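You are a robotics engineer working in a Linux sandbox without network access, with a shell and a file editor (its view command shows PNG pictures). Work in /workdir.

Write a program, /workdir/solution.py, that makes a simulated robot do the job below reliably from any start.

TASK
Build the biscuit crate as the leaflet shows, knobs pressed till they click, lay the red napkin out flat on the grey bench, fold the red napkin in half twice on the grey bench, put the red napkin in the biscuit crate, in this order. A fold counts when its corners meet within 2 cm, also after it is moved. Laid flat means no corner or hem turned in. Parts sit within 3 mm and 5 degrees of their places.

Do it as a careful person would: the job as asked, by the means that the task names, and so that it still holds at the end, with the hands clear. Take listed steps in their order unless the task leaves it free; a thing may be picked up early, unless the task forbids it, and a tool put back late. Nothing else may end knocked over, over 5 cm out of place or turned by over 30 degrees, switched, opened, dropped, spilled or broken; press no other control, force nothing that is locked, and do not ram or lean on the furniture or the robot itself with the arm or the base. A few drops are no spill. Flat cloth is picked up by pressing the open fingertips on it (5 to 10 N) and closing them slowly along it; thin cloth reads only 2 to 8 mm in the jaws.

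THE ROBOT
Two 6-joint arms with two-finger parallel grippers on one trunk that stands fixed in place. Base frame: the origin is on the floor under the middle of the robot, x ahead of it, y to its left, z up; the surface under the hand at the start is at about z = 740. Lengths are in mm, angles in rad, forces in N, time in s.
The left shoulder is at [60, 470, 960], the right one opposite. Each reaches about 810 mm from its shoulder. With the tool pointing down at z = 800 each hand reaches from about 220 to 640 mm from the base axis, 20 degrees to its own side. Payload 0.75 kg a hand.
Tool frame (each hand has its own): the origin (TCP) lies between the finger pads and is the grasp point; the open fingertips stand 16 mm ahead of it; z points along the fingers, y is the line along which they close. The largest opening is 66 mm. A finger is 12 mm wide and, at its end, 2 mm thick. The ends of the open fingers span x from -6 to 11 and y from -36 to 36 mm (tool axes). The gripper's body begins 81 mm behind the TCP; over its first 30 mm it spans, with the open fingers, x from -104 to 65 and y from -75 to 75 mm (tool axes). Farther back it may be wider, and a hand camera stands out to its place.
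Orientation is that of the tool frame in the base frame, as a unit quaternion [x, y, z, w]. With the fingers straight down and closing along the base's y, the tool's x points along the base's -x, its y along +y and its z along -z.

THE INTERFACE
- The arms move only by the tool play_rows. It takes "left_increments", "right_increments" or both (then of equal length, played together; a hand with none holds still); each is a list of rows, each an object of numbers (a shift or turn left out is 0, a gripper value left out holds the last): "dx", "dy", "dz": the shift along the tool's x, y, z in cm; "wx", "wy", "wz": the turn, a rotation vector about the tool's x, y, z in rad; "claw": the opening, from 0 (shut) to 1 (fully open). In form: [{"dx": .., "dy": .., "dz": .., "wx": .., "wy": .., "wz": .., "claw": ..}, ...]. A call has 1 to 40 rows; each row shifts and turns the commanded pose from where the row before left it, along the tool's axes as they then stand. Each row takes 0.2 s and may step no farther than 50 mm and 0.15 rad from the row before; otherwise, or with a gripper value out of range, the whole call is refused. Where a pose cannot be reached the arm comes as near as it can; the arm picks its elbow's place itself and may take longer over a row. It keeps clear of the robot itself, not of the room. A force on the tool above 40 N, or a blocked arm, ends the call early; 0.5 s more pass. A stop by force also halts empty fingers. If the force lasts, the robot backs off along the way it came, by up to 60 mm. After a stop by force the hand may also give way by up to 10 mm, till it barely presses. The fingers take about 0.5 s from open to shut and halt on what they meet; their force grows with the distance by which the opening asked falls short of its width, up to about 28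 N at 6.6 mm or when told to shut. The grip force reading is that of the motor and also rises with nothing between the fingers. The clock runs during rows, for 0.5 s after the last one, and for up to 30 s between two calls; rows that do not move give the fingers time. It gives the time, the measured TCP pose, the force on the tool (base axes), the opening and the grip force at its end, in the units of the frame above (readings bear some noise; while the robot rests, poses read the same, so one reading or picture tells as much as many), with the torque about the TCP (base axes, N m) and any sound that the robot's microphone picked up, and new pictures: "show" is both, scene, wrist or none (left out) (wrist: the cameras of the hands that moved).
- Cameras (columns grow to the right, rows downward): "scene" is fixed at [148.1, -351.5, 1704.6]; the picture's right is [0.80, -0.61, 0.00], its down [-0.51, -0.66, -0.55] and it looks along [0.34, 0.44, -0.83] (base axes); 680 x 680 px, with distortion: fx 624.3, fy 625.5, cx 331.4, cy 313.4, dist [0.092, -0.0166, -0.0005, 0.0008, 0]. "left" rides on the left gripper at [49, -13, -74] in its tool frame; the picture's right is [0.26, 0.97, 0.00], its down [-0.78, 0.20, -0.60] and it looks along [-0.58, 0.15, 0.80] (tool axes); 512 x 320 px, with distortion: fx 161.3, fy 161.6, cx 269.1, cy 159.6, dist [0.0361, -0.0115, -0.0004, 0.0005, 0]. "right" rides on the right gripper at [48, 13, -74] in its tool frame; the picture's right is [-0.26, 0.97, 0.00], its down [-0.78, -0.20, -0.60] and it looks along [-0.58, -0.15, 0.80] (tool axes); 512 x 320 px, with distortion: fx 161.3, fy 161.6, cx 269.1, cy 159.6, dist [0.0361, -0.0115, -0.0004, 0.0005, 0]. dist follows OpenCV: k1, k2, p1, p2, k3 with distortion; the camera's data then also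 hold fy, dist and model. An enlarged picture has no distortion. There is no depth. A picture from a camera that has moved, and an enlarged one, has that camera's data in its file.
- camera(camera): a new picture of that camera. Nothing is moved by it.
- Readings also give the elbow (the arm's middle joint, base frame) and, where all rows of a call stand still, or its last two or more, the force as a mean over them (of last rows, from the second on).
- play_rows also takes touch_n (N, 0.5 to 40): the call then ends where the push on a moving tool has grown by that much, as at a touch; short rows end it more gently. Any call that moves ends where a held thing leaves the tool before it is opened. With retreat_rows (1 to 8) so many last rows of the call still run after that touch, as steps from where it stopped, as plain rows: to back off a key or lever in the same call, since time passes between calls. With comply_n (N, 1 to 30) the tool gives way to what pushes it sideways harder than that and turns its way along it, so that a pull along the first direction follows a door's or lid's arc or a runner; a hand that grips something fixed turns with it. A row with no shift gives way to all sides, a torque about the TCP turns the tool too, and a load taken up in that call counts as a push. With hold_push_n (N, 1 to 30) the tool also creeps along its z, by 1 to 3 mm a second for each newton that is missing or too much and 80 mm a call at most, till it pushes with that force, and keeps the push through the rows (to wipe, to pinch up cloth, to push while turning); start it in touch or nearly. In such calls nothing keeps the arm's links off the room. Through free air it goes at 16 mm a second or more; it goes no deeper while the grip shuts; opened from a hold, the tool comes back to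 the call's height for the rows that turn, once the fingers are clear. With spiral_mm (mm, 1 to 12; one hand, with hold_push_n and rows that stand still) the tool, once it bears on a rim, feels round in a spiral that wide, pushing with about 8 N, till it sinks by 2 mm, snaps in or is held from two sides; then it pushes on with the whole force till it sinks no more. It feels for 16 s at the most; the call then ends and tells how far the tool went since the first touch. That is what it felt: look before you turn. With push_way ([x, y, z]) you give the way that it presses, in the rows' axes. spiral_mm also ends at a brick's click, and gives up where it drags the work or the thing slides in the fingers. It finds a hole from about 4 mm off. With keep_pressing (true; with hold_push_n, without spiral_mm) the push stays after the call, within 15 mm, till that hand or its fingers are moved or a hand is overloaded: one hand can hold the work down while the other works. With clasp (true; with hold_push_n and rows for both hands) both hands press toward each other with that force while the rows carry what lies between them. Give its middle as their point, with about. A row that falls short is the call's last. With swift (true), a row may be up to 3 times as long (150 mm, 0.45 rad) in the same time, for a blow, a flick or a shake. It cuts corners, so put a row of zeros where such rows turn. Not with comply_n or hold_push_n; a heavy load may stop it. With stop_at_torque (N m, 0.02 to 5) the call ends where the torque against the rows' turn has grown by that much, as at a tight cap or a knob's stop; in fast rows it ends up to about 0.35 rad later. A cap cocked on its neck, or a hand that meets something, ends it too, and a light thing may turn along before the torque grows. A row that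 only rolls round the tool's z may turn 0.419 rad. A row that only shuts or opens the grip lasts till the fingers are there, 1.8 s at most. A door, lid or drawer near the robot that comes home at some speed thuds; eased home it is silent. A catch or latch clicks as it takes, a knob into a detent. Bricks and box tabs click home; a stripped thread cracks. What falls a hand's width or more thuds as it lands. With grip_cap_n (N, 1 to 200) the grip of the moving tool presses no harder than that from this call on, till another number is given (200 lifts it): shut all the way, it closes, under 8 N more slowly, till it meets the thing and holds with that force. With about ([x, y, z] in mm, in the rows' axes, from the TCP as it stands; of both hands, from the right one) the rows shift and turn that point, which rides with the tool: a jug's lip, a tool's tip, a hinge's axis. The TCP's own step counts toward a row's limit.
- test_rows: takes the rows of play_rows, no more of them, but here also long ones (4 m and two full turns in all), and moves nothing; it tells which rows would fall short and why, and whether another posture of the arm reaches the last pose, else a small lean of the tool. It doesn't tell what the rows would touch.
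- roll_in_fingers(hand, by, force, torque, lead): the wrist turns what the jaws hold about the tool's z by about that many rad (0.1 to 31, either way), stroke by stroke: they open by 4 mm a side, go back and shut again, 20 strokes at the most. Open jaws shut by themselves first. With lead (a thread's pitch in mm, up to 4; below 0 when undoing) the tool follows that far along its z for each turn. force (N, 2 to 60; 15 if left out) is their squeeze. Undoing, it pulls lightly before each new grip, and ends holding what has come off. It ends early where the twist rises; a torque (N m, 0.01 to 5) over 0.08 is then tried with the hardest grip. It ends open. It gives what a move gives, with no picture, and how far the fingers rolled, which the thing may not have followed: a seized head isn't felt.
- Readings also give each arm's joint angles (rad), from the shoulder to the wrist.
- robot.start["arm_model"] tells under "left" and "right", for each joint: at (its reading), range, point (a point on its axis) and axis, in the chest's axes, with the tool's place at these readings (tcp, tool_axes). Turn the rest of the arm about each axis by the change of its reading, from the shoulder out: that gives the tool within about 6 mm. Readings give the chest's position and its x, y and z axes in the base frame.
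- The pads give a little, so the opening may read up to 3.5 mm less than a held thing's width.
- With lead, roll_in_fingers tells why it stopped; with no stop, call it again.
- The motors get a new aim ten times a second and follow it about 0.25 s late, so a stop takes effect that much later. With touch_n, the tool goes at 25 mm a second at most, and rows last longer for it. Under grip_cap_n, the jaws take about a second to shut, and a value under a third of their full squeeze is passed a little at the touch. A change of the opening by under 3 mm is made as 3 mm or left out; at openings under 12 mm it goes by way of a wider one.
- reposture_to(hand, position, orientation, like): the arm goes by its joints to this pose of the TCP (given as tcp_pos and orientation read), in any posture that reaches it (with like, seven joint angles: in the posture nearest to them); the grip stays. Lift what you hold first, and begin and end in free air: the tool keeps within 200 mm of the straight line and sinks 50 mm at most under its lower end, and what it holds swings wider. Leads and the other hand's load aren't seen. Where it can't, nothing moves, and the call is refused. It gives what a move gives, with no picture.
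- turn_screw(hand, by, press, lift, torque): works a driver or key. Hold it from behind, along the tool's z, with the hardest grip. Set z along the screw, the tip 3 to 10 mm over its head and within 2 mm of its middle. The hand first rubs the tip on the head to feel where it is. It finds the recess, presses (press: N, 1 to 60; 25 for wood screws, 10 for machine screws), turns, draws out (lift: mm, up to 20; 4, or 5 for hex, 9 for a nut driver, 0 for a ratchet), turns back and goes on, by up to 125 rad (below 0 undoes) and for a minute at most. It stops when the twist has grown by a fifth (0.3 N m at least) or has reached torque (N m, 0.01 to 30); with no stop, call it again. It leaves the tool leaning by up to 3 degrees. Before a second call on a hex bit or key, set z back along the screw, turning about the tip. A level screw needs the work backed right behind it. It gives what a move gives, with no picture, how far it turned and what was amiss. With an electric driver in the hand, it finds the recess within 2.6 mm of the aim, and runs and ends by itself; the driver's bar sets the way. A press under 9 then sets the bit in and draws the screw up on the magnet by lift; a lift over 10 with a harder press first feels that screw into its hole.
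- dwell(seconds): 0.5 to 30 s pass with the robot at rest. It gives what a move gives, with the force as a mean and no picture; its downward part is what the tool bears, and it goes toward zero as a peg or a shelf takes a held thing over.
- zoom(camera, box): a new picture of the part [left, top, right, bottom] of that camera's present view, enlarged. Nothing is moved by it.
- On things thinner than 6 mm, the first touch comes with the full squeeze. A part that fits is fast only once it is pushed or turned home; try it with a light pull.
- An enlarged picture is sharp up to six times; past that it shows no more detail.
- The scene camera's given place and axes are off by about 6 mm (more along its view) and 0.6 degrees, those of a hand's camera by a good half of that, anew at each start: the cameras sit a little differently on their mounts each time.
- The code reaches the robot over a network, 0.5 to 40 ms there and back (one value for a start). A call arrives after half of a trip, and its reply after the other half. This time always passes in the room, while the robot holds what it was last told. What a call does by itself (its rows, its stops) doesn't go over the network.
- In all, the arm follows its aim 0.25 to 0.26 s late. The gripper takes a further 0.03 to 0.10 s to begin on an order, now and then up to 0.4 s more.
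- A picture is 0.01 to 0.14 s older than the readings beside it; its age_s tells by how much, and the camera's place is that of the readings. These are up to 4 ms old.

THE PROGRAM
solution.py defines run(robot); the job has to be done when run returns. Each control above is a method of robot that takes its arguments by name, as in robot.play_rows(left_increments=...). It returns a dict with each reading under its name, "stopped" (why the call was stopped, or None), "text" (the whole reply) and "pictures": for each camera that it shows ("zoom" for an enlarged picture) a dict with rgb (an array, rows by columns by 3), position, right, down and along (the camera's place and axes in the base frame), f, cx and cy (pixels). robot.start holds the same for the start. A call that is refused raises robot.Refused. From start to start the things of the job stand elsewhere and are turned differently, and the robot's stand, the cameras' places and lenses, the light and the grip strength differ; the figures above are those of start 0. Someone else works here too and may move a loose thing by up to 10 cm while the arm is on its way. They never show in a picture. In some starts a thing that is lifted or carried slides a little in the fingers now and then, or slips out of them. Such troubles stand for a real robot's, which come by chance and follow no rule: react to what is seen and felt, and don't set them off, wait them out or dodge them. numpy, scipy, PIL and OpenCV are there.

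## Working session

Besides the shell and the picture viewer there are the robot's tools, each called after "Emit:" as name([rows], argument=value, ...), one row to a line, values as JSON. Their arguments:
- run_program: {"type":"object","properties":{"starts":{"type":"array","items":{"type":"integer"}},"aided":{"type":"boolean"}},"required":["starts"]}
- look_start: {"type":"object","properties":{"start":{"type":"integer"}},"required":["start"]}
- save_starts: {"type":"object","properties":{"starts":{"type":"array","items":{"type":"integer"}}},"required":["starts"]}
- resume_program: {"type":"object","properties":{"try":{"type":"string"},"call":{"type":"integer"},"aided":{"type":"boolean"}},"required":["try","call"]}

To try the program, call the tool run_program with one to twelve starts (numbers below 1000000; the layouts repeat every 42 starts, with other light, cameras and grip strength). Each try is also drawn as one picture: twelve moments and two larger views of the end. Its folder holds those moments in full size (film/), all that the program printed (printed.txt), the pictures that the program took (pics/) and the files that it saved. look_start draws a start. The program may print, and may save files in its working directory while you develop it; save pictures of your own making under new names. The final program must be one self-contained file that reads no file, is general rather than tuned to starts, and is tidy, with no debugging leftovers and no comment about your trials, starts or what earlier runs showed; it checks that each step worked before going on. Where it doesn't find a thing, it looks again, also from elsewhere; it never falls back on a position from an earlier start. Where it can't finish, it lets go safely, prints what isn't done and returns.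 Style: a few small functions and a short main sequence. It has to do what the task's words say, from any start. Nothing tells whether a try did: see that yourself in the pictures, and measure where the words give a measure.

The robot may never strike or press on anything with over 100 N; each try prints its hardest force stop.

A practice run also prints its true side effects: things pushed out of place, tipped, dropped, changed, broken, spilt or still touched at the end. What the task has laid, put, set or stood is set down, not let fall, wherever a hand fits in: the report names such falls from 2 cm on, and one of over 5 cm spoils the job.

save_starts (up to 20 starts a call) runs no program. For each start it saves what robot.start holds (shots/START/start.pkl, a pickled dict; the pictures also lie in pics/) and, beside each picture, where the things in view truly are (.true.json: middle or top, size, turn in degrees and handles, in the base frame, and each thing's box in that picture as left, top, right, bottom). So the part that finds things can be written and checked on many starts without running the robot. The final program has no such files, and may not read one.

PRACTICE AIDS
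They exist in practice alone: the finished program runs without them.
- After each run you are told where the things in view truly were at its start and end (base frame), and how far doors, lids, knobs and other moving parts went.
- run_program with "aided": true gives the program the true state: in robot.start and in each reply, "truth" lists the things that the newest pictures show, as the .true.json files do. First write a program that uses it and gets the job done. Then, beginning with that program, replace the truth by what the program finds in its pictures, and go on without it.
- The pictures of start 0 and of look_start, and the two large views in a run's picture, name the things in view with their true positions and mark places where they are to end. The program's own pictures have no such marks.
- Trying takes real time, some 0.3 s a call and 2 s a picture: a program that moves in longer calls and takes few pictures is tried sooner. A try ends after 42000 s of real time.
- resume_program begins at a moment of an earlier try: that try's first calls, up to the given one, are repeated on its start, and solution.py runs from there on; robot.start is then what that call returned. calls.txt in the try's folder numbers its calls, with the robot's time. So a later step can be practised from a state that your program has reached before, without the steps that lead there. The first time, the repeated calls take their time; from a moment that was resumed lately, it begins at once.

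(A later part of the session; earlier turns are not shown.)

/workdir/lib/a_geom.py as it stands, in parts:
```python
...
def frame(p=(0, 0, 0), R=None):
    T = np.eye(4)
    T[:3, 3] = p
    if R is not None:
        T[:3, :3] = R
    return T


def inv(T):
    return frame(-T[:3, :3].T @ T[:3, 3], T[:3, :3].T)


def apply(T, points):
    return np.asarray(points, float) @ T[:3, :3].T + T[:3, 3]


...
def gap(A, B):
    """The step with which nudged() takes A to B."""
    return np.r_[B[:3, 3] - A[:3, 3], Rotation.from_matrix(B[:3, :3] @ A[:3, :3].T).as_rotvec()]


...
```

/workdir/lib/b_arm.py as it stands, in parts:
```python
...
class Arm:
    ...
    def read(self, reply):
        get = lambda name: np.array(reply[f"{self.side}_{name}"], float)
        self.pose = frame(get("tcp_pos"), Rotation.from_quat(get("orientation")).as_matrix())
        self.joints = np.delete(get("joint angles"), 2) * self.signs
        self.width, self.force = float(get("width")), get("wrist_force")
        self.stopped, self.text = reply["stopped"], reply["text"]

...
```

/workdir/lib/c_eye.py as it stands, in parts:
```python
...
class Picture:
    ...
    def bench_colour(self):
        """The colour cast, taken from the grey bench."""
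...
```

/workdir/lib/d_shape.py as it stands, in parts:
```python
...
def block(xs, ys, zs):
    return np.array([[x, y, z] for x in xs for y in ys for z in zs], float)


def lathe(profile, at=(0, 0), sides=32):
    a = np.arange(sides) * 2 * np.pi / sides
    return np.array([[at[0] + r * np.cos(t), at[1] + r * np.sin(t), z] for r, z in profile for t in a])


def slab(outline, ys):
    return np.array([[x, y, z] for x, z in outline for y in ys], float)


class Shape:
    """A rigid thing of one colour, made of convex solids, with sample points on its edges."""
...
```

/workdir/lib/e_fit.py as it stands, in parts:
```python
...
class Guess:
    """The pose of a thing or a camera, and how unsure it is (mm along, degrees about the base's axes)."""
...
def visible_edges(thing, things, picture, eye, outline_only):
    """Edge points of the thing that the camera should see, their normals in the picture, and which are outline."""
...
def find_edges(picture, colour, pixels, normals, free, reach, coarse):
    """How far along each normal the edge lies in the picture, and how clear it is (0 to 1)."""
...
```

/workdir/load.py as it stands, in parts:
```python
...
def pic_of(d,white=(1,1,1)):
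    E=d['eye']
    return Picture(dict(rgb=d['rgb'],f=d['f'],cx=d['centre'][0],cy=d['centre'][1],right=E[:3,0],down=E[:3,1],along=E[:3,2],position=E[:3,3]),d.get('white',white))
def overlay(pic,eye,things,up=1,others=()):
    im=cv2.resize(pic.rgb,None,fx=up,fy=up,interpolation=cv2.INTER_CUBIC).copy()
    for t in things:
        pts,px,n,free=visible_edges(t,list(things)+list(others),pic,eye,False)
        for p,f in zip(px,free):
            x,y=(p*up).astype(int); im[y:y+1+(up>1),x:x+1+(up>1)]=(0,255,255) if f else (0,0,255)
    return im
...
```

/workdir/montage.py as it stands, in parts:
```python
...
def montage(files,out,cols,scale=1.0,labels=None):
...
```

View /workdir/start0/pics/000_scene.png

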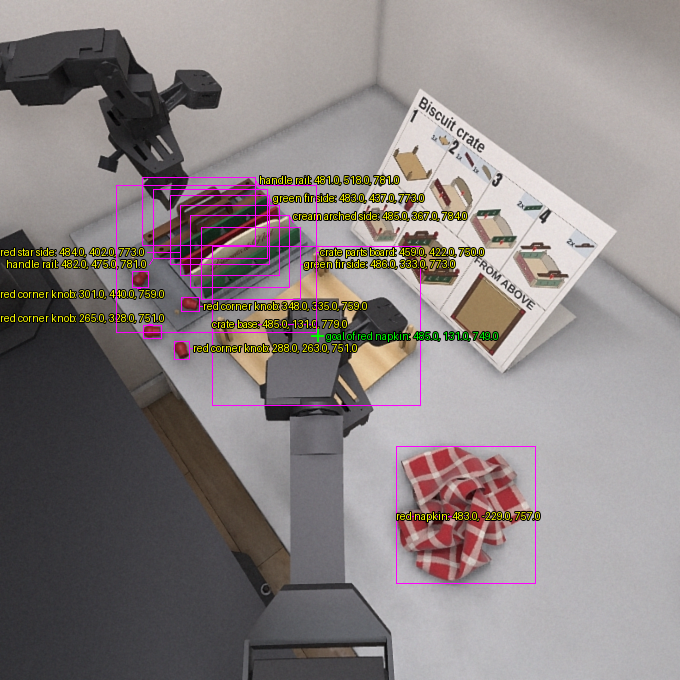

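```bash
cd /workdir; ls tmp runs/010_start29 runs/010_start29/pics | head -80; cat runs/010_start29/log.txt; python3 -c "
import json
for t in json.load(open('shots/0/pics/000_scene.true.json')) if isinstance(json.load(open('shots/0/pics/000_scene.true.json')),list) else json.load(open('shots/0/pics/000_scene.true.json')).items(): print(t)
" | cut -c1-400
```

```text
runs/010_start29:
calls.txt
data.pkl
film
film.png
log.txt
pics
printed.txt
solution.py

runs/010_start29/pics:
000_left.json
000_left.png
000_right.json
000_right.png
000_scene.json
000_scene.png
003_scene.json
003_scene.png
004_scene.json
004_scene.png
005_zoom.json
005_zoom.png
006_zoom.json
006_zoom.png
007_zoom.json
007_zoom.png
008_zoom.json
008_zoom.png
009_zoom.json
009_zoom.png
010_zoom.json
010_zoom.png
011_zoom.json
011_zoom.png
012_zoom.json
012_zoom.png
013_zoom.json
013_zoom.png
014_zoom.json
014_zoom.png
015_zoom.json
015_zoom.png
016_zoom.json
016_zoom.png
017_zoom.json
017_zoom.png
020_zoom.json
020_zoom.png
021_zoom.json
021_zoom.png
022_zoom.json
022_zoom.png
023_zoom.json
023_zoom.png
024_zoom.json
024_zoom.png
025_zoom.json
025_zoom.png
029_zoom.json
029_zoom.png
030_zoom.json
030_zoom.png
031_zoom.json
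031_zoom.png
032_zoom.json
032_zoom.png
033_zoom.json
033_zoom.png
034_zoom.json
034_zoom.png
037_zoom.json
037_zoom.png
038_zoom.json
038_zoom.png
039_zoom.json
039_zoom.png
040_zoom.json
040_zoom.png
041_zoom.json
   0 [[  0.255  -0.776  -0.577  48.414]
 [  0.967   0.205   0.152 -12.909]
 [ -0.     -0.597   0.803 -73.316]
 [  0.      0.      0.      1.   ]] [[ -0.257  -0.775  -0.578  48.685]
 [  0.966  -0.205  -0.154  12.868]
 [  0.001  -0.598   0.801 -73.045]
 [  0.      0.      0.      1.   ]]
  10 right 300 -110 50 180 [ 48.6  25.9  77.2  12.4  51.7 -41.8]
  12  r p [404.7 -29.8 949.8] err [-2.1 -4.3 -8.5] [-1.1  0.7 -0.3] F [-6.9 -8.6  0.3] w 66.0  
  13 right 260 -130 60 180 [56.1 44.9 44.9 -1.9 72.8 -8.5]
  14  r p [407.2  33.2 931.7] err [-0.1 -2.9 -8.9] [-0.8  0.7  0.3] F [-10.2 -16.3  -1.8] w 66.0  
  16 right 260 -90 40 180 [ 39.3  34.2  76.5  37.9  50.2 -85.5]
  17  r p [442.  -34.6 881.5] err [ -3.9  -1.8 -28.3] [-2.   2.2  0.1] F [12.2  9.8 -3.1] w 66.0  
  19 right 330 -140 45 180 [ 64.   16.7  91.3 -18.6  43.3  19.5]
  21  r p [330.4 -17.4 945.9] err [  0.6  -2.  -22.9] [-2.5  1.1 -0.4] F [ 4.7  9.  -2. ] w 66.0  
  24 left 300 110 55 180 [-34.5  10.   98.1 -16.   54.3  57.7]
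  26  l p [409.6 177.3 960.6] err [-3.1  3.5 -6.7] [1.  1.  0.3] F [-7.3  5.2 -0.4] w 66.0  
  27 left 260 140 60 180 [-46.6  16.9  92.3   2.5  53.3   7. ]
  29  l p [397.8 124.2 933.8] err [-2.3  3.5 -6.6] [ 0.6  1.  -0.1] F [-5.9  7.4  0.1] w 66.0  
  32 left 260 180 60 180 [-16.5  -8.8 125.5   6.8  46.6  -5.7]
  33  l p [385.6 392.3 936.1] err [-4.3  2.2 -4.3] [ 0.3  1.1 -0. ] F [-7.4  3.  -0.8] w 66.0  
  35 left 220 150 75 180 [-11.   11.2 104.8  -1.   61.5  34.2]
  36  l p [443.8 392.  907.8] err [-3.2  0.1 -3.7] [-0.1  0.6  0.1] F [-7.9  1.3  0.1] w 66.0  
  38 left 260 -150 50 180 [-36.2  -4.8 126.8  33.1  51.  -71. ]
  40  l p [371.9 347.6 917.9] err [-1.2  1.9 -9.5] [0.8 1.7 0.2] F [ 6.9 -5.2 -0.1] w 66.0  
  42 left 230 -100 50 180 [ -33.5   21.7   95.1   25.9   76.4 -107.9]
  43  l p [435.  322.3 900. ] err [-2.8  0.7 -4.4] [ 0.4  0.9 -0.3] F [-8.4  5.8  0.3] w 66.0  
('time_s', 0.0)
('things', [{'name': 'crate base', 'centre': [485.0, 131.0, 779.0], 'size': [252.0, 252.0, 78.0], 'yaw': -85.0, 'tilt': 0, 'foot_top_z': [740.0, 818.0], 'box': [212, 246, 420, 405]}, {'name': 'green fir side', 'centre': [483.0, 437.0, 773.0], 'size': [218.0, 6.0, 50.0], 'yaw': 2.0, 'tilt': 0, 'foot_top_z': [748.0, 798.0], 'box': [170, 195, 269, 264]}, {'name': 'red star side', 'centre': [484.0, 40
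```

```bash
cd /workdir; cat montage.py; cat > t2.py <<'EOF'
exec(open('/workdir/load.py').read())
D=pickle.load(open('runs/010_start29/data.pkl','rb'))
d=D['data']
montage([x['rgb'] for x in d[49:73:6]]+[x['rgb'] for x in d[50:73:6]],'tmp/m1.png',4,0.9)
print(D['B'],D['P'])
EOF
python3 t2.py; cat runs/010_start29/printed.txt | tail -30; python3 -c "
import json
for t in json.load(open('shots/29/pics/000_scene.true.json'))['things']: print({k:v for k,v in t.items() if k!='box'})
" | cut -c1-300
```

```text
import sys
from PIL import Image, ImageDraw
def montage(files,out,cols,scale=1.0,labels=None):
    ims=[Image.open(f).convert('RGB') if isinstance(f,str) else Image.fromarray(f) for f in files]
    ims=[i.resize((int(i.width*scale),int(i.height*scale)),Image.LANCZOS) for i in ims]
    w=max(i.width for i in ims);h=max(i.height for i in ims)
    rows=(len(ims)+cols-1)//cols
    M=Image.new('RGB',(w*cols,h*rows))
    d=ImageDraw.Draw(M)
    for k,i in enumerate(ims):
        M.paste(i,((k%cols)*w,(k//cols)*h))
        lab=labels[k] if labels else (files[k][-30:] if isinstance(files[k],str) else str(k))
        d.text(((k%cols)*w+3,(k//cols)*h+3),lab,fill=(255,255,0))
    M.save(out)
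if __name__=='__main__':
    montage(sys.argv[4:],sys.argv[1],int(sys.argv[2]),float(sys.argv[3]))
[[  1.     0.03   0.   446.  ]
 [ -0.03   1.     0.    82.  ]
 [  0.     0.     1.   740.  ]
 [  0.     0.     0.     1.  ]] [[  1.   0.   0. 450.]
 [  0.   1.   0. 390.]
 [  0.   0.   1. 740.]
 [  0.   0.   0.   1.]]
{'name': 'crate base', 'centre': [446.0, 82.0, 779.0], 'size': [252.0, 252.0, 78.0], 'yaw': -92.0, 'tilt': 0, 'foot_top_z': [740.0, 818.0]}
{'name': 'green fir side', 'centre': [475.0, 405.0, 773.0], 'size': [218.0, 6.0, 50.0], 'yaw': 0.0, 'tilt': 0, 'foot_top_z': [748.0, 798.0]}
{'name': 'red star side', 'centre': [475.0, 370.0, 773.0], 'size': [218.0, 6.0, 50.0], 'yaw': 0.0, 'tilt': 0, 'foot_top_z': [748.0, 798.0]}
{'name': 'cream arched side', 'centre': [475.0, 335.0, 784.0], 'size': [218.0, 6.0, 72.0], 'yaw': 0.0, 'tilt': 0, 'foot_top_z': [748.0, 820.0]}
{'name': 'green fir side', 'centre': [475.0, 300.0, 773.0], 'size': [218.0, 6.0, 50.0], 'yaw': 0.0, 'tilt': 0, 'foot_top_z': [748.0, 798.0]}
{'name': 'handle rail', 'centre': [475.0, 486.0, 781.0], 'size': [252.0, 22.0, 42.0], 'yaw': 0.0, 'tilt': 0, 'foot_top_z': [760.0, 802.0]}
{'name': 'handle rail', 'centre': [475.0, 443.0, 781.0], 'size': [252.0, 22.0, 42.0], 'yaw': 0.0, 'tilt': 0, 'foot_top_z': [760.0, 802.0]}
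{'name': 'red corner knob', 'centre': [310.0, 470.0, 762.0], 'size': [22.0, 22.0, 28.0], 'yaw': -90.0, 'tilt': 0, 'foot_top_z': [748.0, 776.0]}
{'name': 'red corner knob', 'centre': [418.0, 258.0, 751.0], 'size': [22.0, 22.0, 28.0], 'yaw': -155.0, 'tilt': 82, 'foot_top_z': [736.0, 766.0]}
{'name': 'red corner knob', 'centre': [324.0, 391.0, 759.0], 'size': [22.0, 22.0, 28.0], 'yaw': 116.0, 'tilt': 82, 'foot_top_z': [744.0, 774.0]}
{'name': 'red corner knob', 'centre': [310.0, 310.0, 762.0], 'size': [22.0, 22.0, 28.0], 'yaw': -90.0, 'tilt': 0, 'foot_top_z': [748.0, 776.0]}
{'name': 'red napkin', 'centre': [433.0, -210.0, 756.0], 'corners': [[347.0, -277.0, 755.0], [548.0, -275.0, 741.0], [546.0, -128.0, 746.0], [381.0, -106.0, 741.0]], 'top_z': 790.0, 'own_corners': [[394.0, -251.0, 741.0], [335.0, -190.0, 742.0], [381.0, -106.0, 741.0], [548.0, -275.0, 741.0]], 'lies
{'name': 'grey bench', 'top': [645.0, 30.0, 740.0], 'size': [1204.0, 780.0], 'yaw': 90.0}
{'name': 'biscuit crate', 'top': [446.0, 82.0, 749.0], 'size': [208.0, 208.0], 'yaw': -92.0}
{'name': 'crate parts board', 'centre': [450.0, 390.0, 750.0], 'size': [225.0, 320.0, 20.0], 'yaw': -90.0, 'tilt': 0, 'foot_top_z': [740.0, 760.0]}
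```

View /workdir/tmp/m1.png

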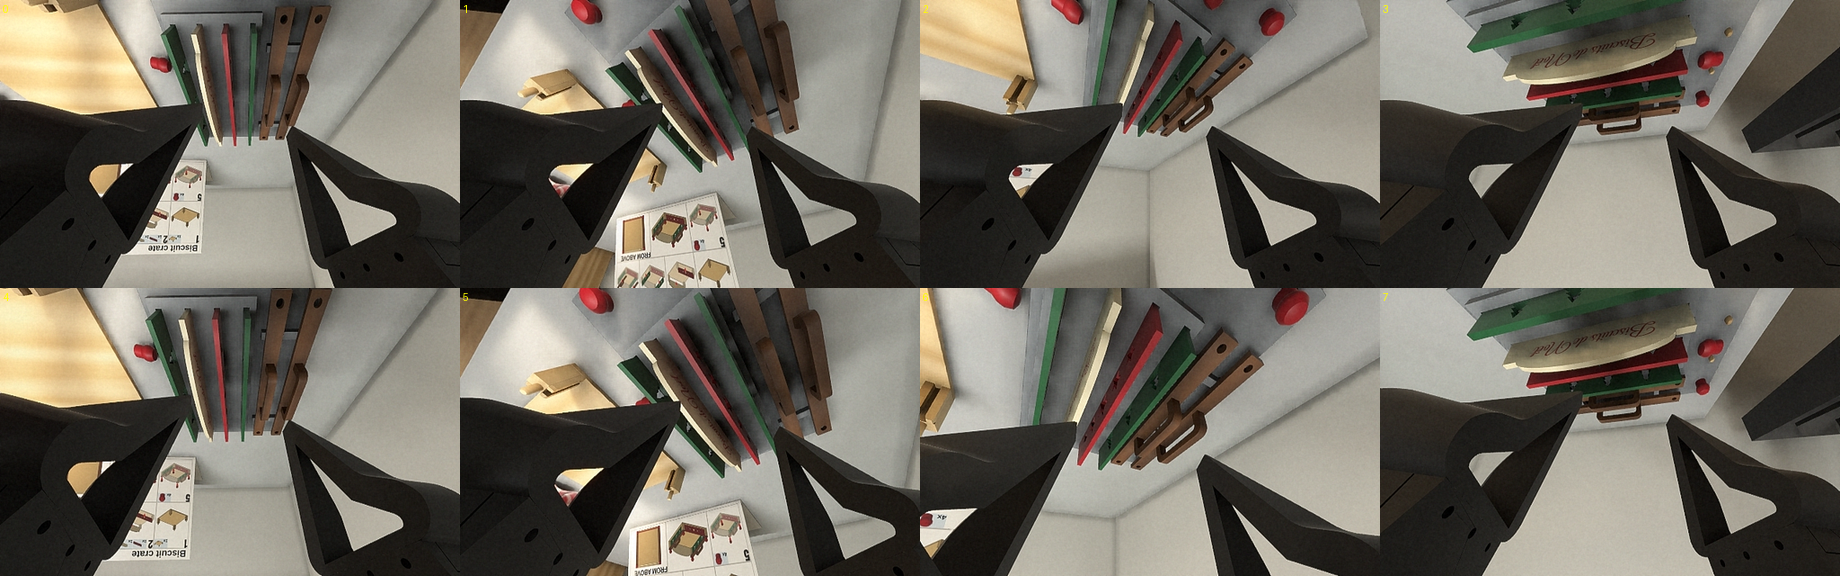

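```bash
cd /workdir; cat > t2.py <<'EOF'
exec(open('/workdir/t1.py').read().split("if __name__")[0])
d=D['data']
ims=[]
for i in range(13,49,6):
    Q=[pic_of(x) for x in d[i:i+6]]
    w=Q[0].bench_colour(); Q=[pic_of(x,w) for x in d[i:i+6]]
    eye=Guess(Q[0].eye,10,4); crate=Guess(D['B'],0,0,sh)
    t=time.time()
    fit([(Q[0],eye)],[crate],reaches=(30,30,20,12,6,3))
    fit([(q,eye) for q in Q[1:]],[crate],reaches=(4,3,1.5,1,0.6))
    g=gap(Q[0].eye,eye.T)
    tool=eye.T@inv(Q[0].eye)@d[i]['pose']; gt=gap(d[i]['pose'],tool)
    print(i,w,'cam',g[:3],np.degrees(g[3:]),'tool',gt[:3],'in tool axes',np.degrees(gt[3:])@d[i]['pose'][:3,:3],crate.matched,crate.seen,'%.1f'%(time.time()-t),np.sqrt(np.diag(eye.doubt))[:3])
    ims+=[overlay(Q[0],eye.T,[crate]),overlay(Q[2],eye.T,[crate]),overlay(Q[5],eye.T,[crate])]
montage(ims,'tmp/m1.png',3,1)
EOF
python3 t2.py
```

```text
13 [1.02 1.   0.93] cam [-3.04 -8.1  -0.8 ] [ 1.03 -0.03  0.47] tool [-3.61 -7.11  0.54] in tool axes [-0.24 -1.07 -0.28] 1006 1371 0.2 [0.57 0.27 0.32]
19 [1.02 1.   0.93] cam [-4.79 -6.77  0.4 ] [1.16 0.3  0.83] tool [-5.86 -5.02  1.26] in tool axes [-0.95 -0.97 -0.52] 1031 1246 0.3 [0.68 0.58 0.32]
25 [1.02 1.   0.93] cam [ 0.78 -8.89 -1.33] [ 0.84 -0.17  0.1 ] tool [ 0.73 -8.45 -0.1 ] in tool axes [ 0.28 -0.79 -0.21] 1291 1723 0.3 [0.25 0.1  0.17]
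31 [1.02 1.   0.93] cam [-7.03 -5.59 -0.84] [0.83 0.31 0.73] tool [-7.9  -4.25 -0.43] in tool axes [-0.98 -0.58 -0.21] 1445 1740 0.3 [0.22 0.23 0.37]
37 [1.01 1.   0.96] cam [-0.74  0.95 -1.86] [ 0.38  0.26 -0.74] tool [-1.86  0.97 -2.43] in tool axes [0.47 0.34 0.64] 992 1332 0.3 [0.72 0.36 0.34]
43 [1.01 1.   0.96] cam [-0.44  0.25 -1.53] [ 0.69  0.17 -0.52] tool [-1.    0.45 -2.22] in tool axes [-0.11  0.62  0.61] 1043 1193 0.2 [0.76 0.78 0.32]
```

View /workdir/tmp/m1.png

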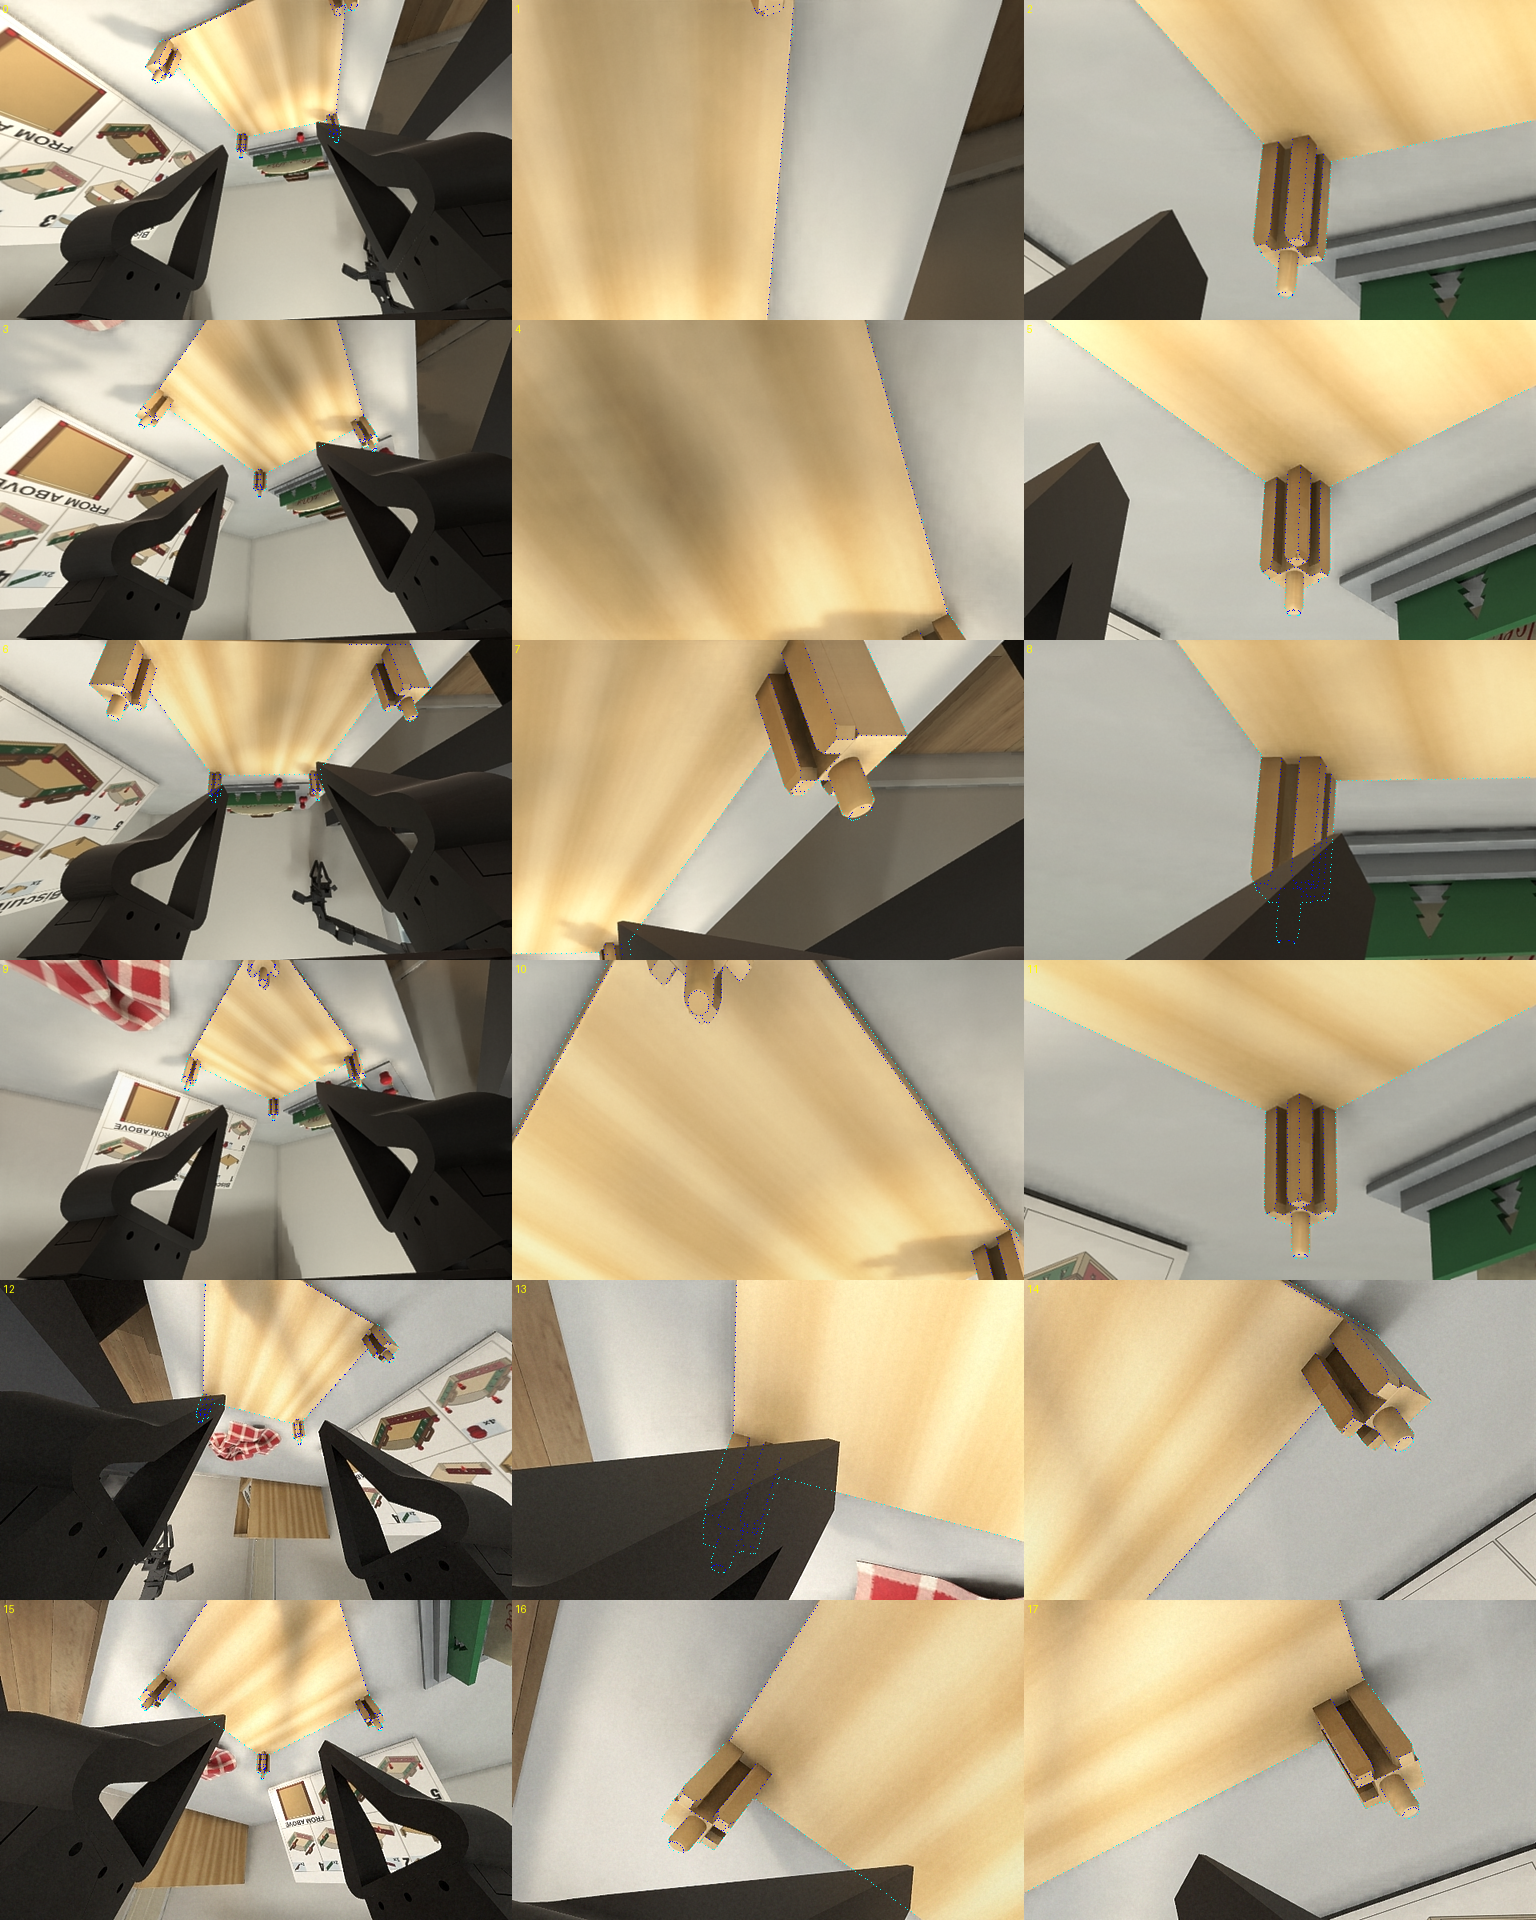

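```bash
cd /workdir; cat > t3.py <<'EOF'
exec(open('/workdir/t1.py').read().split("if __name__")[0])
d=D['data']
pan=[Guess(frame([475,y,773]),0.0,0.0,Shape(c,panel)) for c,y in (('green',405),('red',370),('green',300))]
V=[]
for i in range(49,73,6):
    Q=[pic_of(x,(1.01,1,.96)) for x in d[i:i+6]]
    eye=Guess(Q[0].eye,3,1.5)
    fit([(Q[0],eye)],pan,[cream],reaches=(8,6,4,3))
    fit([(q,eye) for q in Q[1:]],pan,[cream],reaches=(3,1.5,1,0.6))
    g=gap(Q[0].eye,eye.T); print(i,g[:3],np.degrees(g[3:]),[(p.matched,p.seen) for p in pan])
    V.append((Q,eye))
if __name__=='__main__':
    montage([overlay(q,e.T,pan,1,[cream]) for Q,e in V for q in Q[2:]],'tmp/m1.png',4,0.9)
EOF
python3 t3.py
```

```text
49 [-0.26 -1.33  0.72] [ 0.46  0.51 -0.43] [(121, 181), (104, 182), (244, 489)]
55 [-0.74 -0.82  1.38] [ 0.14  0.6  -0.58] [(218, 438), (402, 628), (284, 382)]
61 [ 1.49 -1.07  0.14] [ 1.03  0.28 -0.14] [(480, 757), (470, 702), (183, 313)]
67 [ 2.45 -0.5   0.29] [ 0.82  0.67 -0.19] [(310, 478), (284, 301), (235, 317)]
```

View /workdir/tmp/m1.png

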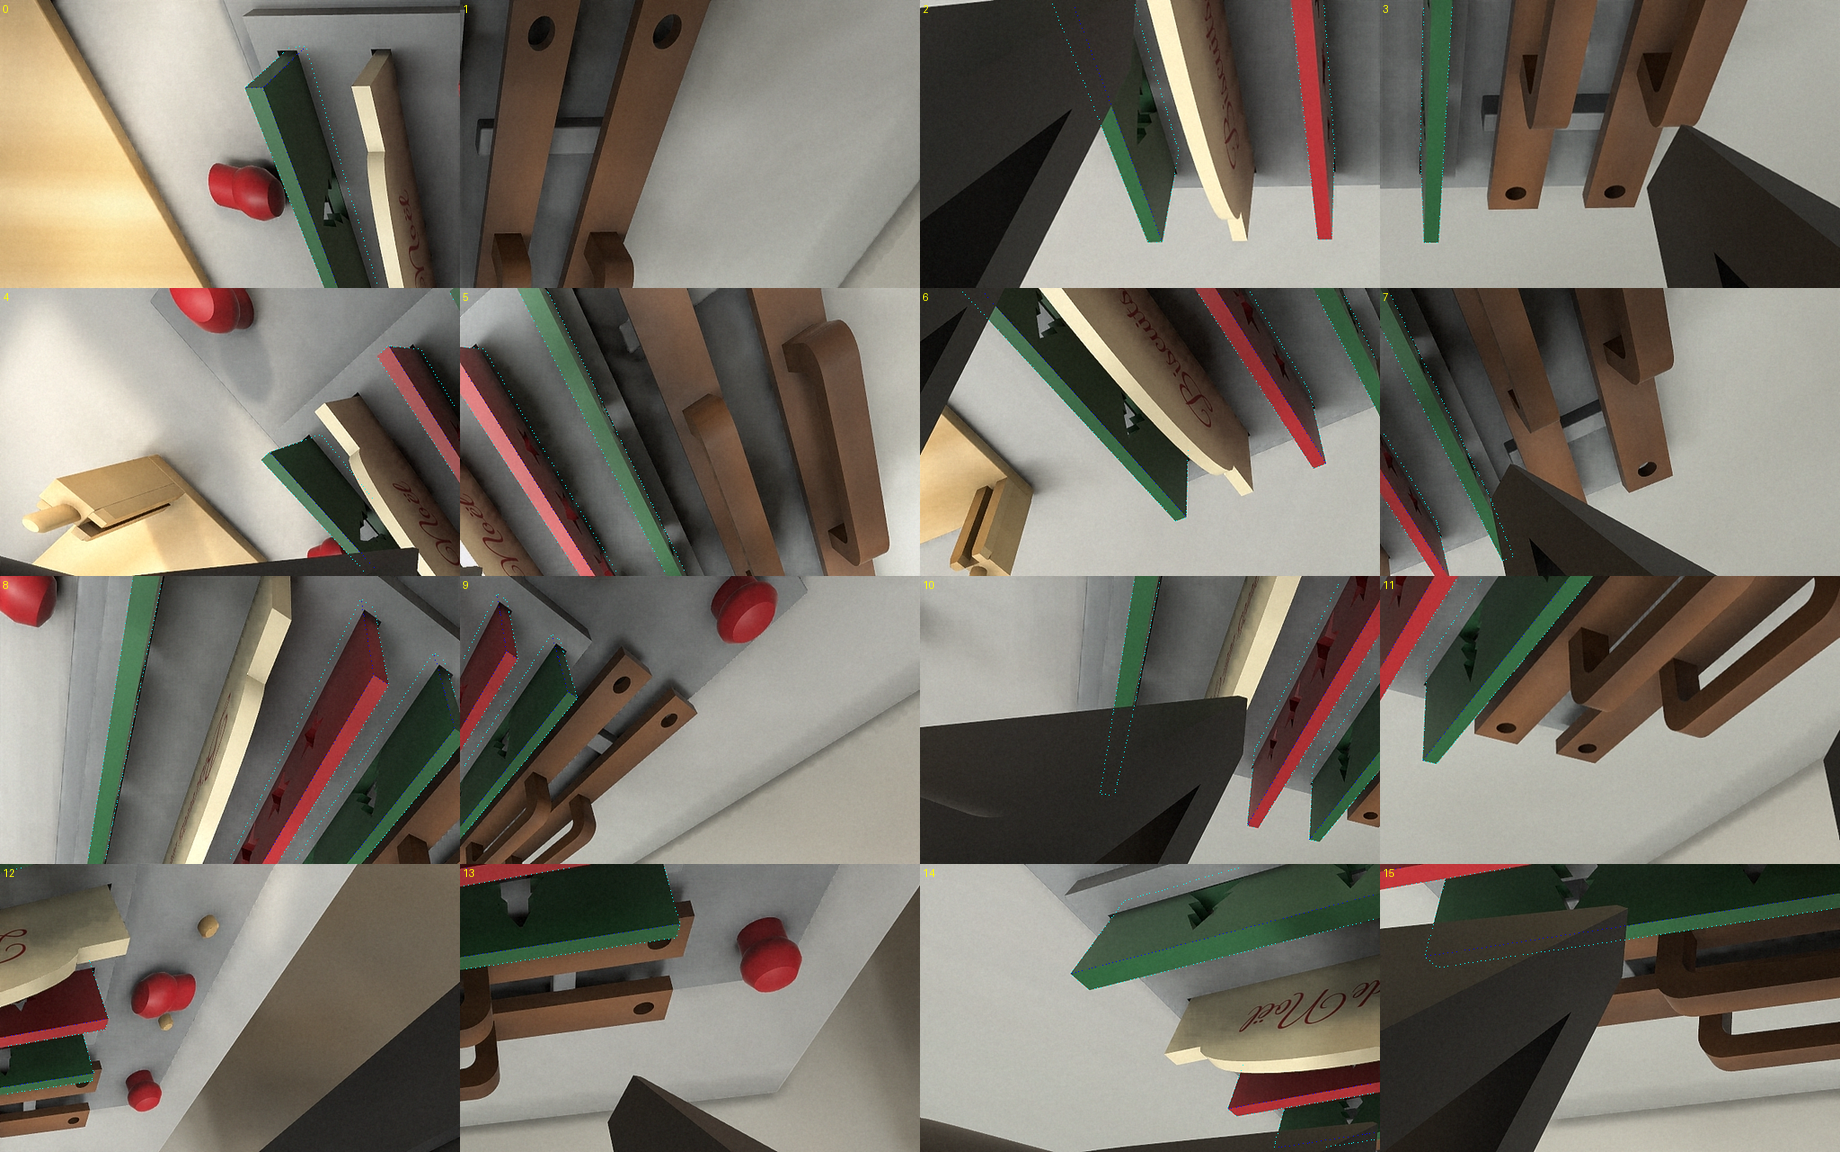

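```bash
cd /workdir; cat > t4.py <<'EOF'
exec(open('/workdir/t3.py').read().split("if __name__")[0])
def rail(t=8,hr=4.6,out=47,leg=9,top=42,bar=9,w=6,ro=9):
    arc=[(out-ro+ro*np.cos(a),top-ro+ro*np.sin(a)) for a in np.radians([0,22.5,45,67.5,90])]
    S=[block([-126,126],[-11,11],[0,t]),block([-out+ro,out-ro],[-w,w],[top-bar,top])]
    for s in (1,-1):
        S.append(slab([(s*x,z) for x,z in [(out,t),(out-leg,t),(out-leg,top-bar)]+arc],[-w,w]))
    return Shape('brown',S,[(np.array([s*115,0,t]),hr) for s in (1,-1)])
def arch(a=90,b=22,c=50,n=24):
    return Shape('cream',[block([-109,109],[-3,3],[0,50]),slab([(a*np.cos(t),c+(72-c)*np.sin(t)) for t in np.linspace(0,np.pi,n+1)],[-3,3])])
def knob(r0=8.5,r1=8.5,z1=8,r2=11,z2=16,z3=21,r4=6.3,z4=28,r3=11):
    return Shape('red',[lathe([(r0,0),(r1,z1)]),lathe([(r1,z1),(r2,z2),(r3,z3),(r4,z4)])])
rack=Guess(frame([475,352.5,748]),0,0,Shape('grey',[block([-121,121],[-68,68],[0,11.5])]))
views=[(q,e) for Q,e in V for q in Q[2:]]
def score(things,others,vs=views,reach=2.0):
    s=n=0
    for th in things:
        for p,e in vs:
            pts,px,nr,free=visible_edges(th,things+others,p,e.T,False)
            if len(pts)<4: continue
            scale=p.f/np.median(apply(inv(e.T)@th.T,pts)[:,2])
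            f,c=find_edges(p,th.shape.colour,px,nr,free,max(2,int(reach*scale)),False)
            s+=(c*np.exp(-(f/scale/0.6)**2)).sum(); n+=c.sum()
    return s/n
def tune(mk,p,Ts,others,step=1.0,vs=views,free=False):
    def ev(p):
        sh=mk(**p); th=[Guess(T,0,0,sh) for T in Ts]
        return score(th,others,vs)
    best=ev(p)
    for st in (step,step/2,step/4):
        for k in p:
            for s in (st,-st):
                while True:
                    q=dict(p); q[k]+=s
                    try: v=ev(q)
                    except Exception: break
                    if v>best+1e-4: best,p=v,q
                    else: break
        print(round(best,3),p)
    return p
if __name__=='__main__':
    for _,e in V: e.prior=e.T
    cr=Guess(frame([475,335,748]),0.3,0.1,arch()); rl=[Guess(frame([475,y,760]),0.5,0.2,rail()) for y in (443,486)]
    fit(views,pan+[cr]+rl,[rack],reaches=(2,1.5,1,0.6))
    print([gap(g.prior,g.T) for g in [cr]+rl])
    p=tune(rail,dict(t=8,hr=4.6,out=47,leg=9,top=42,bar=9,w=6,ro=9),[g.T for g in rl],pan+[cr,rack])
    a=tune(arch,dict(a=90,c=50),[cr.T],pan+[rack])
    rl=[Guess(g.T,0,0,rail(**p)) for g in rl]; cr=Guess(cr.T,0,0,arch(**a))
    kn=[Guess(frame([310,y,748]),0.5,0,knob()) for y in (470,310)]
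    fit(views,kn,pan+rl+[cr,rack],reaches=(2,1,1));print([gap(g.prior,g.T) for g in kn])
    k=tune(knob,dict(r0=8.5,r1=8.5,z1=8,r2=11,z2=16,z3=21,r3=11,r4=6.3),[g.T for g in kn],pan+rl+[cr,rack])
    kn=[Guess(g.T,0,0,knob(**k)) for g in kn]
    montage([overlay(views[i][0],views[i][1].T,rl+[cr]+kn,1,pan+[rack]) for i in (1,3,5,6,9,11,12,13,14)],'tmp/m1.png',3,1.2)
EOF
time python3 t4.py
```

```text
Traceback (most recent call last):
  File "/workdir/t4.py", line 1, in <module>
    exec(open('/workdir/t3.py').read().split("if __name__")[0])
    ~~~~^^^^^^^^^^^^^^^^^^^^^^^^^^^^^^^^^^^^^^^^^^^^^^^^^^^^^^^
  File "<string>", line 1
    exec(open('/workdir/t1.py').read().split("
                                             ^
SyntaxError: unterminated string literal (detected at line 1)

real	0m0.029s
user	0m0.028s
sys	0m0.000s
```

View /workdir/tmp/m1.png

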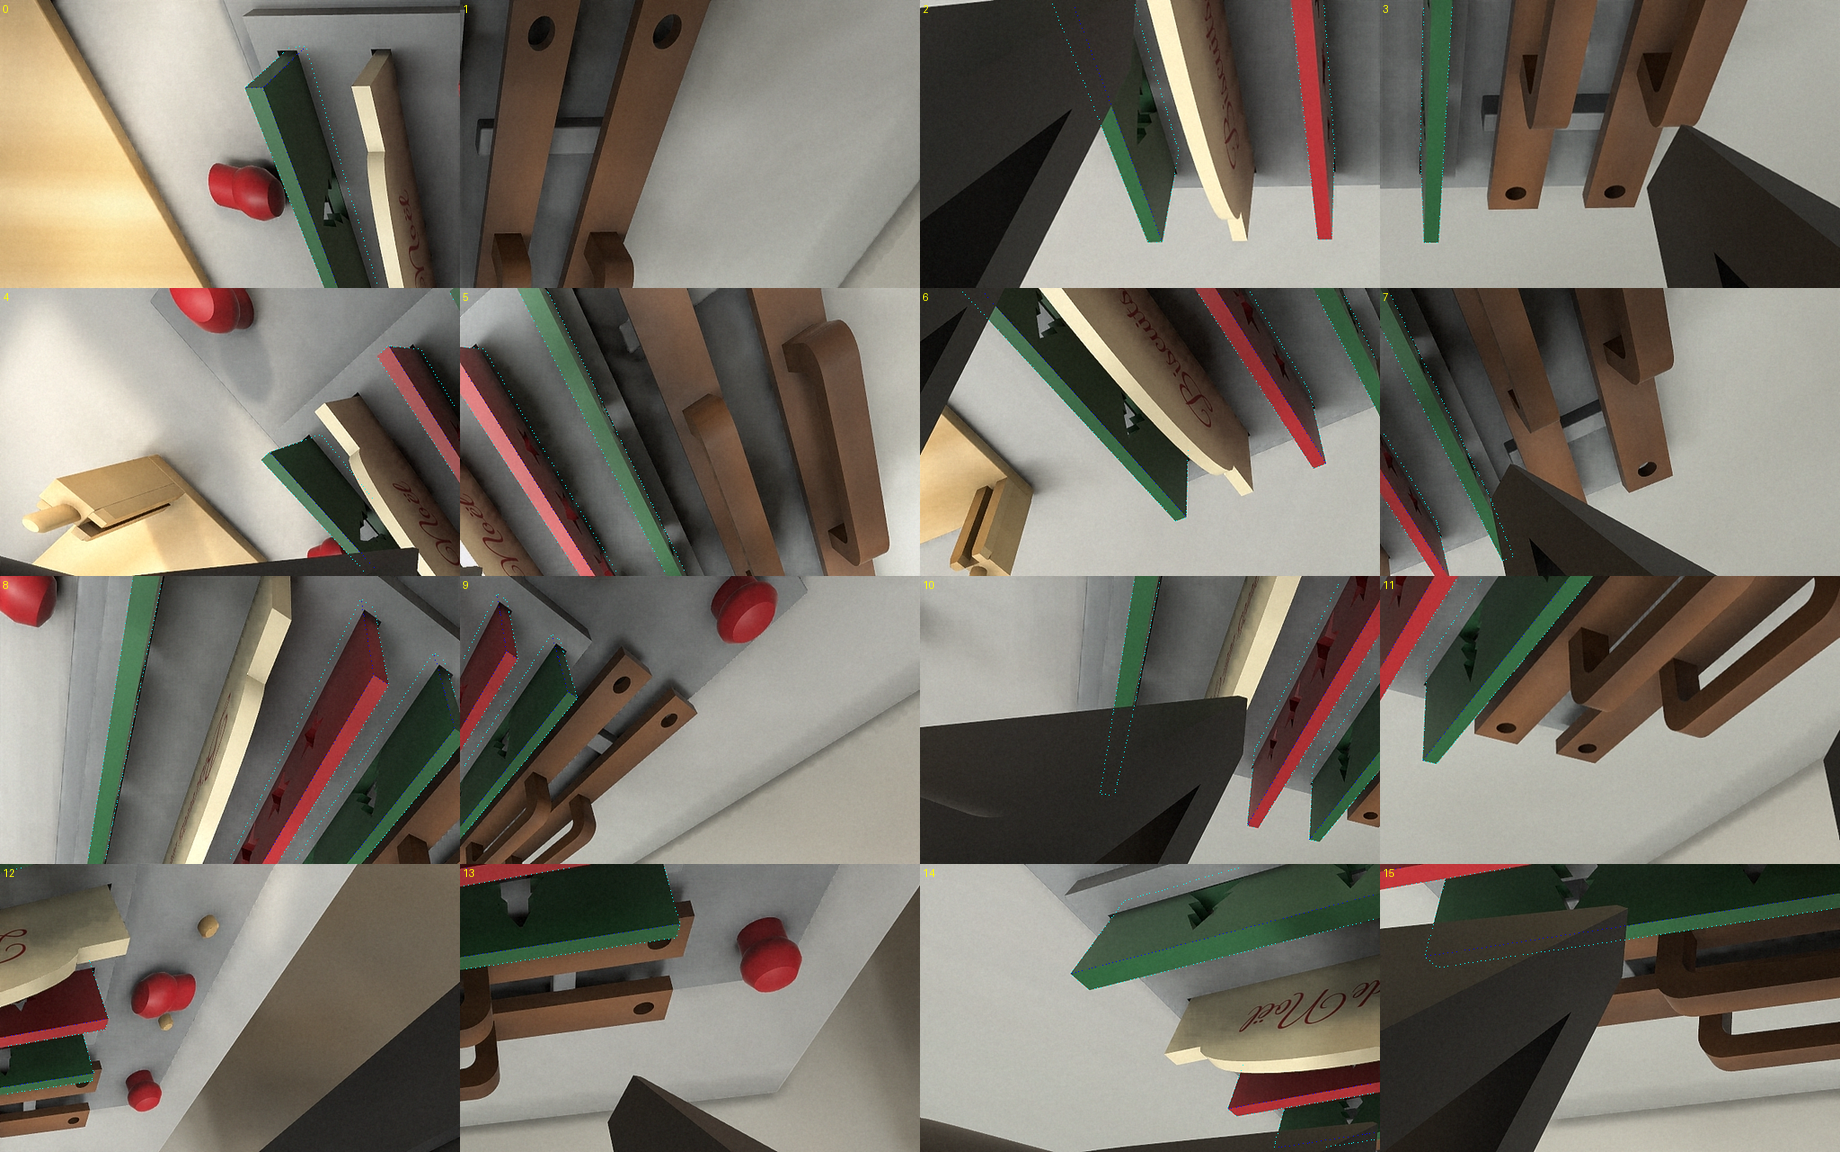

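```bash
cd /workdir; sed -i '1s/.*/exec(open("\/workdir\/t3.py").read().rsplit("if __name__",1)[0])/' t4.py; time python3 t4.py
```

```text
49 [-0.26 -1.33  0.72] [ 0.46  0.51 -0.43] [(121, 181), (104, 182), (244, 489)]
55 [-0.74 -0.82  1.38] [ 0.14  0.6  -0.58] [(218, 438), (402, 628), (284, 382)]
61 [ 1.49 -1.07  0.14] [ 1.03  0.28 -0.14] [(480, 757), (470, 702), (183, 313)]
67 [ 2.45 -0.5   0.29] [ 0.82  0.67 -0.19] [(310, 478), (284, 301), (235, 317)]
[array([-0.02,  0.  ,  0.02, -0.  , -0.  ,  0.  ]), array([ 0.01, -0.03,  0.  ,  0.  , -0.  ,  0.  ]), array([ 0.01, -0.05, -0.03,  0.  ,  0.  ,  0.  ])]
0.868 {'t': 8, 'hr': 4.6, 'out': 46.0, 'leg': 9, 'top': 42, 'bar': 10.0, 'w': 6, 'ro': 10.0}
0.886 {'t': 8, 'hr': 4.6, 'out': 46.5, 'leg': 9.5, 'top': 42, 'bar': 10.0, 'w': 6, 'ro': 10.5}
0.903 {'t': 8, 'hr': 4.35, 'out': 46.75, 'leg': 9.5, 'top': 42, 'bar': 10.0, 'w': 6, 'ro': 11.25}
0.967 {'a': 90, 'c': 50}
0.967 {'a': 90, 'c': 50}
0.967 {'a': 90, 'c': 50}
[array([-0.  , -0.01,  0.01, -0.  , -0.  , -0.  ]), array([ 0.,  0., -0., -0., -0.,  0.])]
0.767 {'r0': 8.5, 'r1': 8.5, 'z1': 8, 'r2': 11, 'z2': 16, 'z3': 21, 'r3': 11, 'r4': 6.3}
0.78 {'r0': 8.5, 'r1': 8.5, 'z1': 7.5, 'r2': 11, 'z2': 16, 'z3': 20.5, 'r3': 11, 'r4': 6.3}
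0.783 {'r0': 8.5, 'r1': 8.5, 'z1': 7.5, 'r2': 11, 'z2': 16, 'z3': 20.75, 'r3': 11, 'r4': 6.3}
real	0m13.810s
user	0m14.245s
sys	0m0.300s
```

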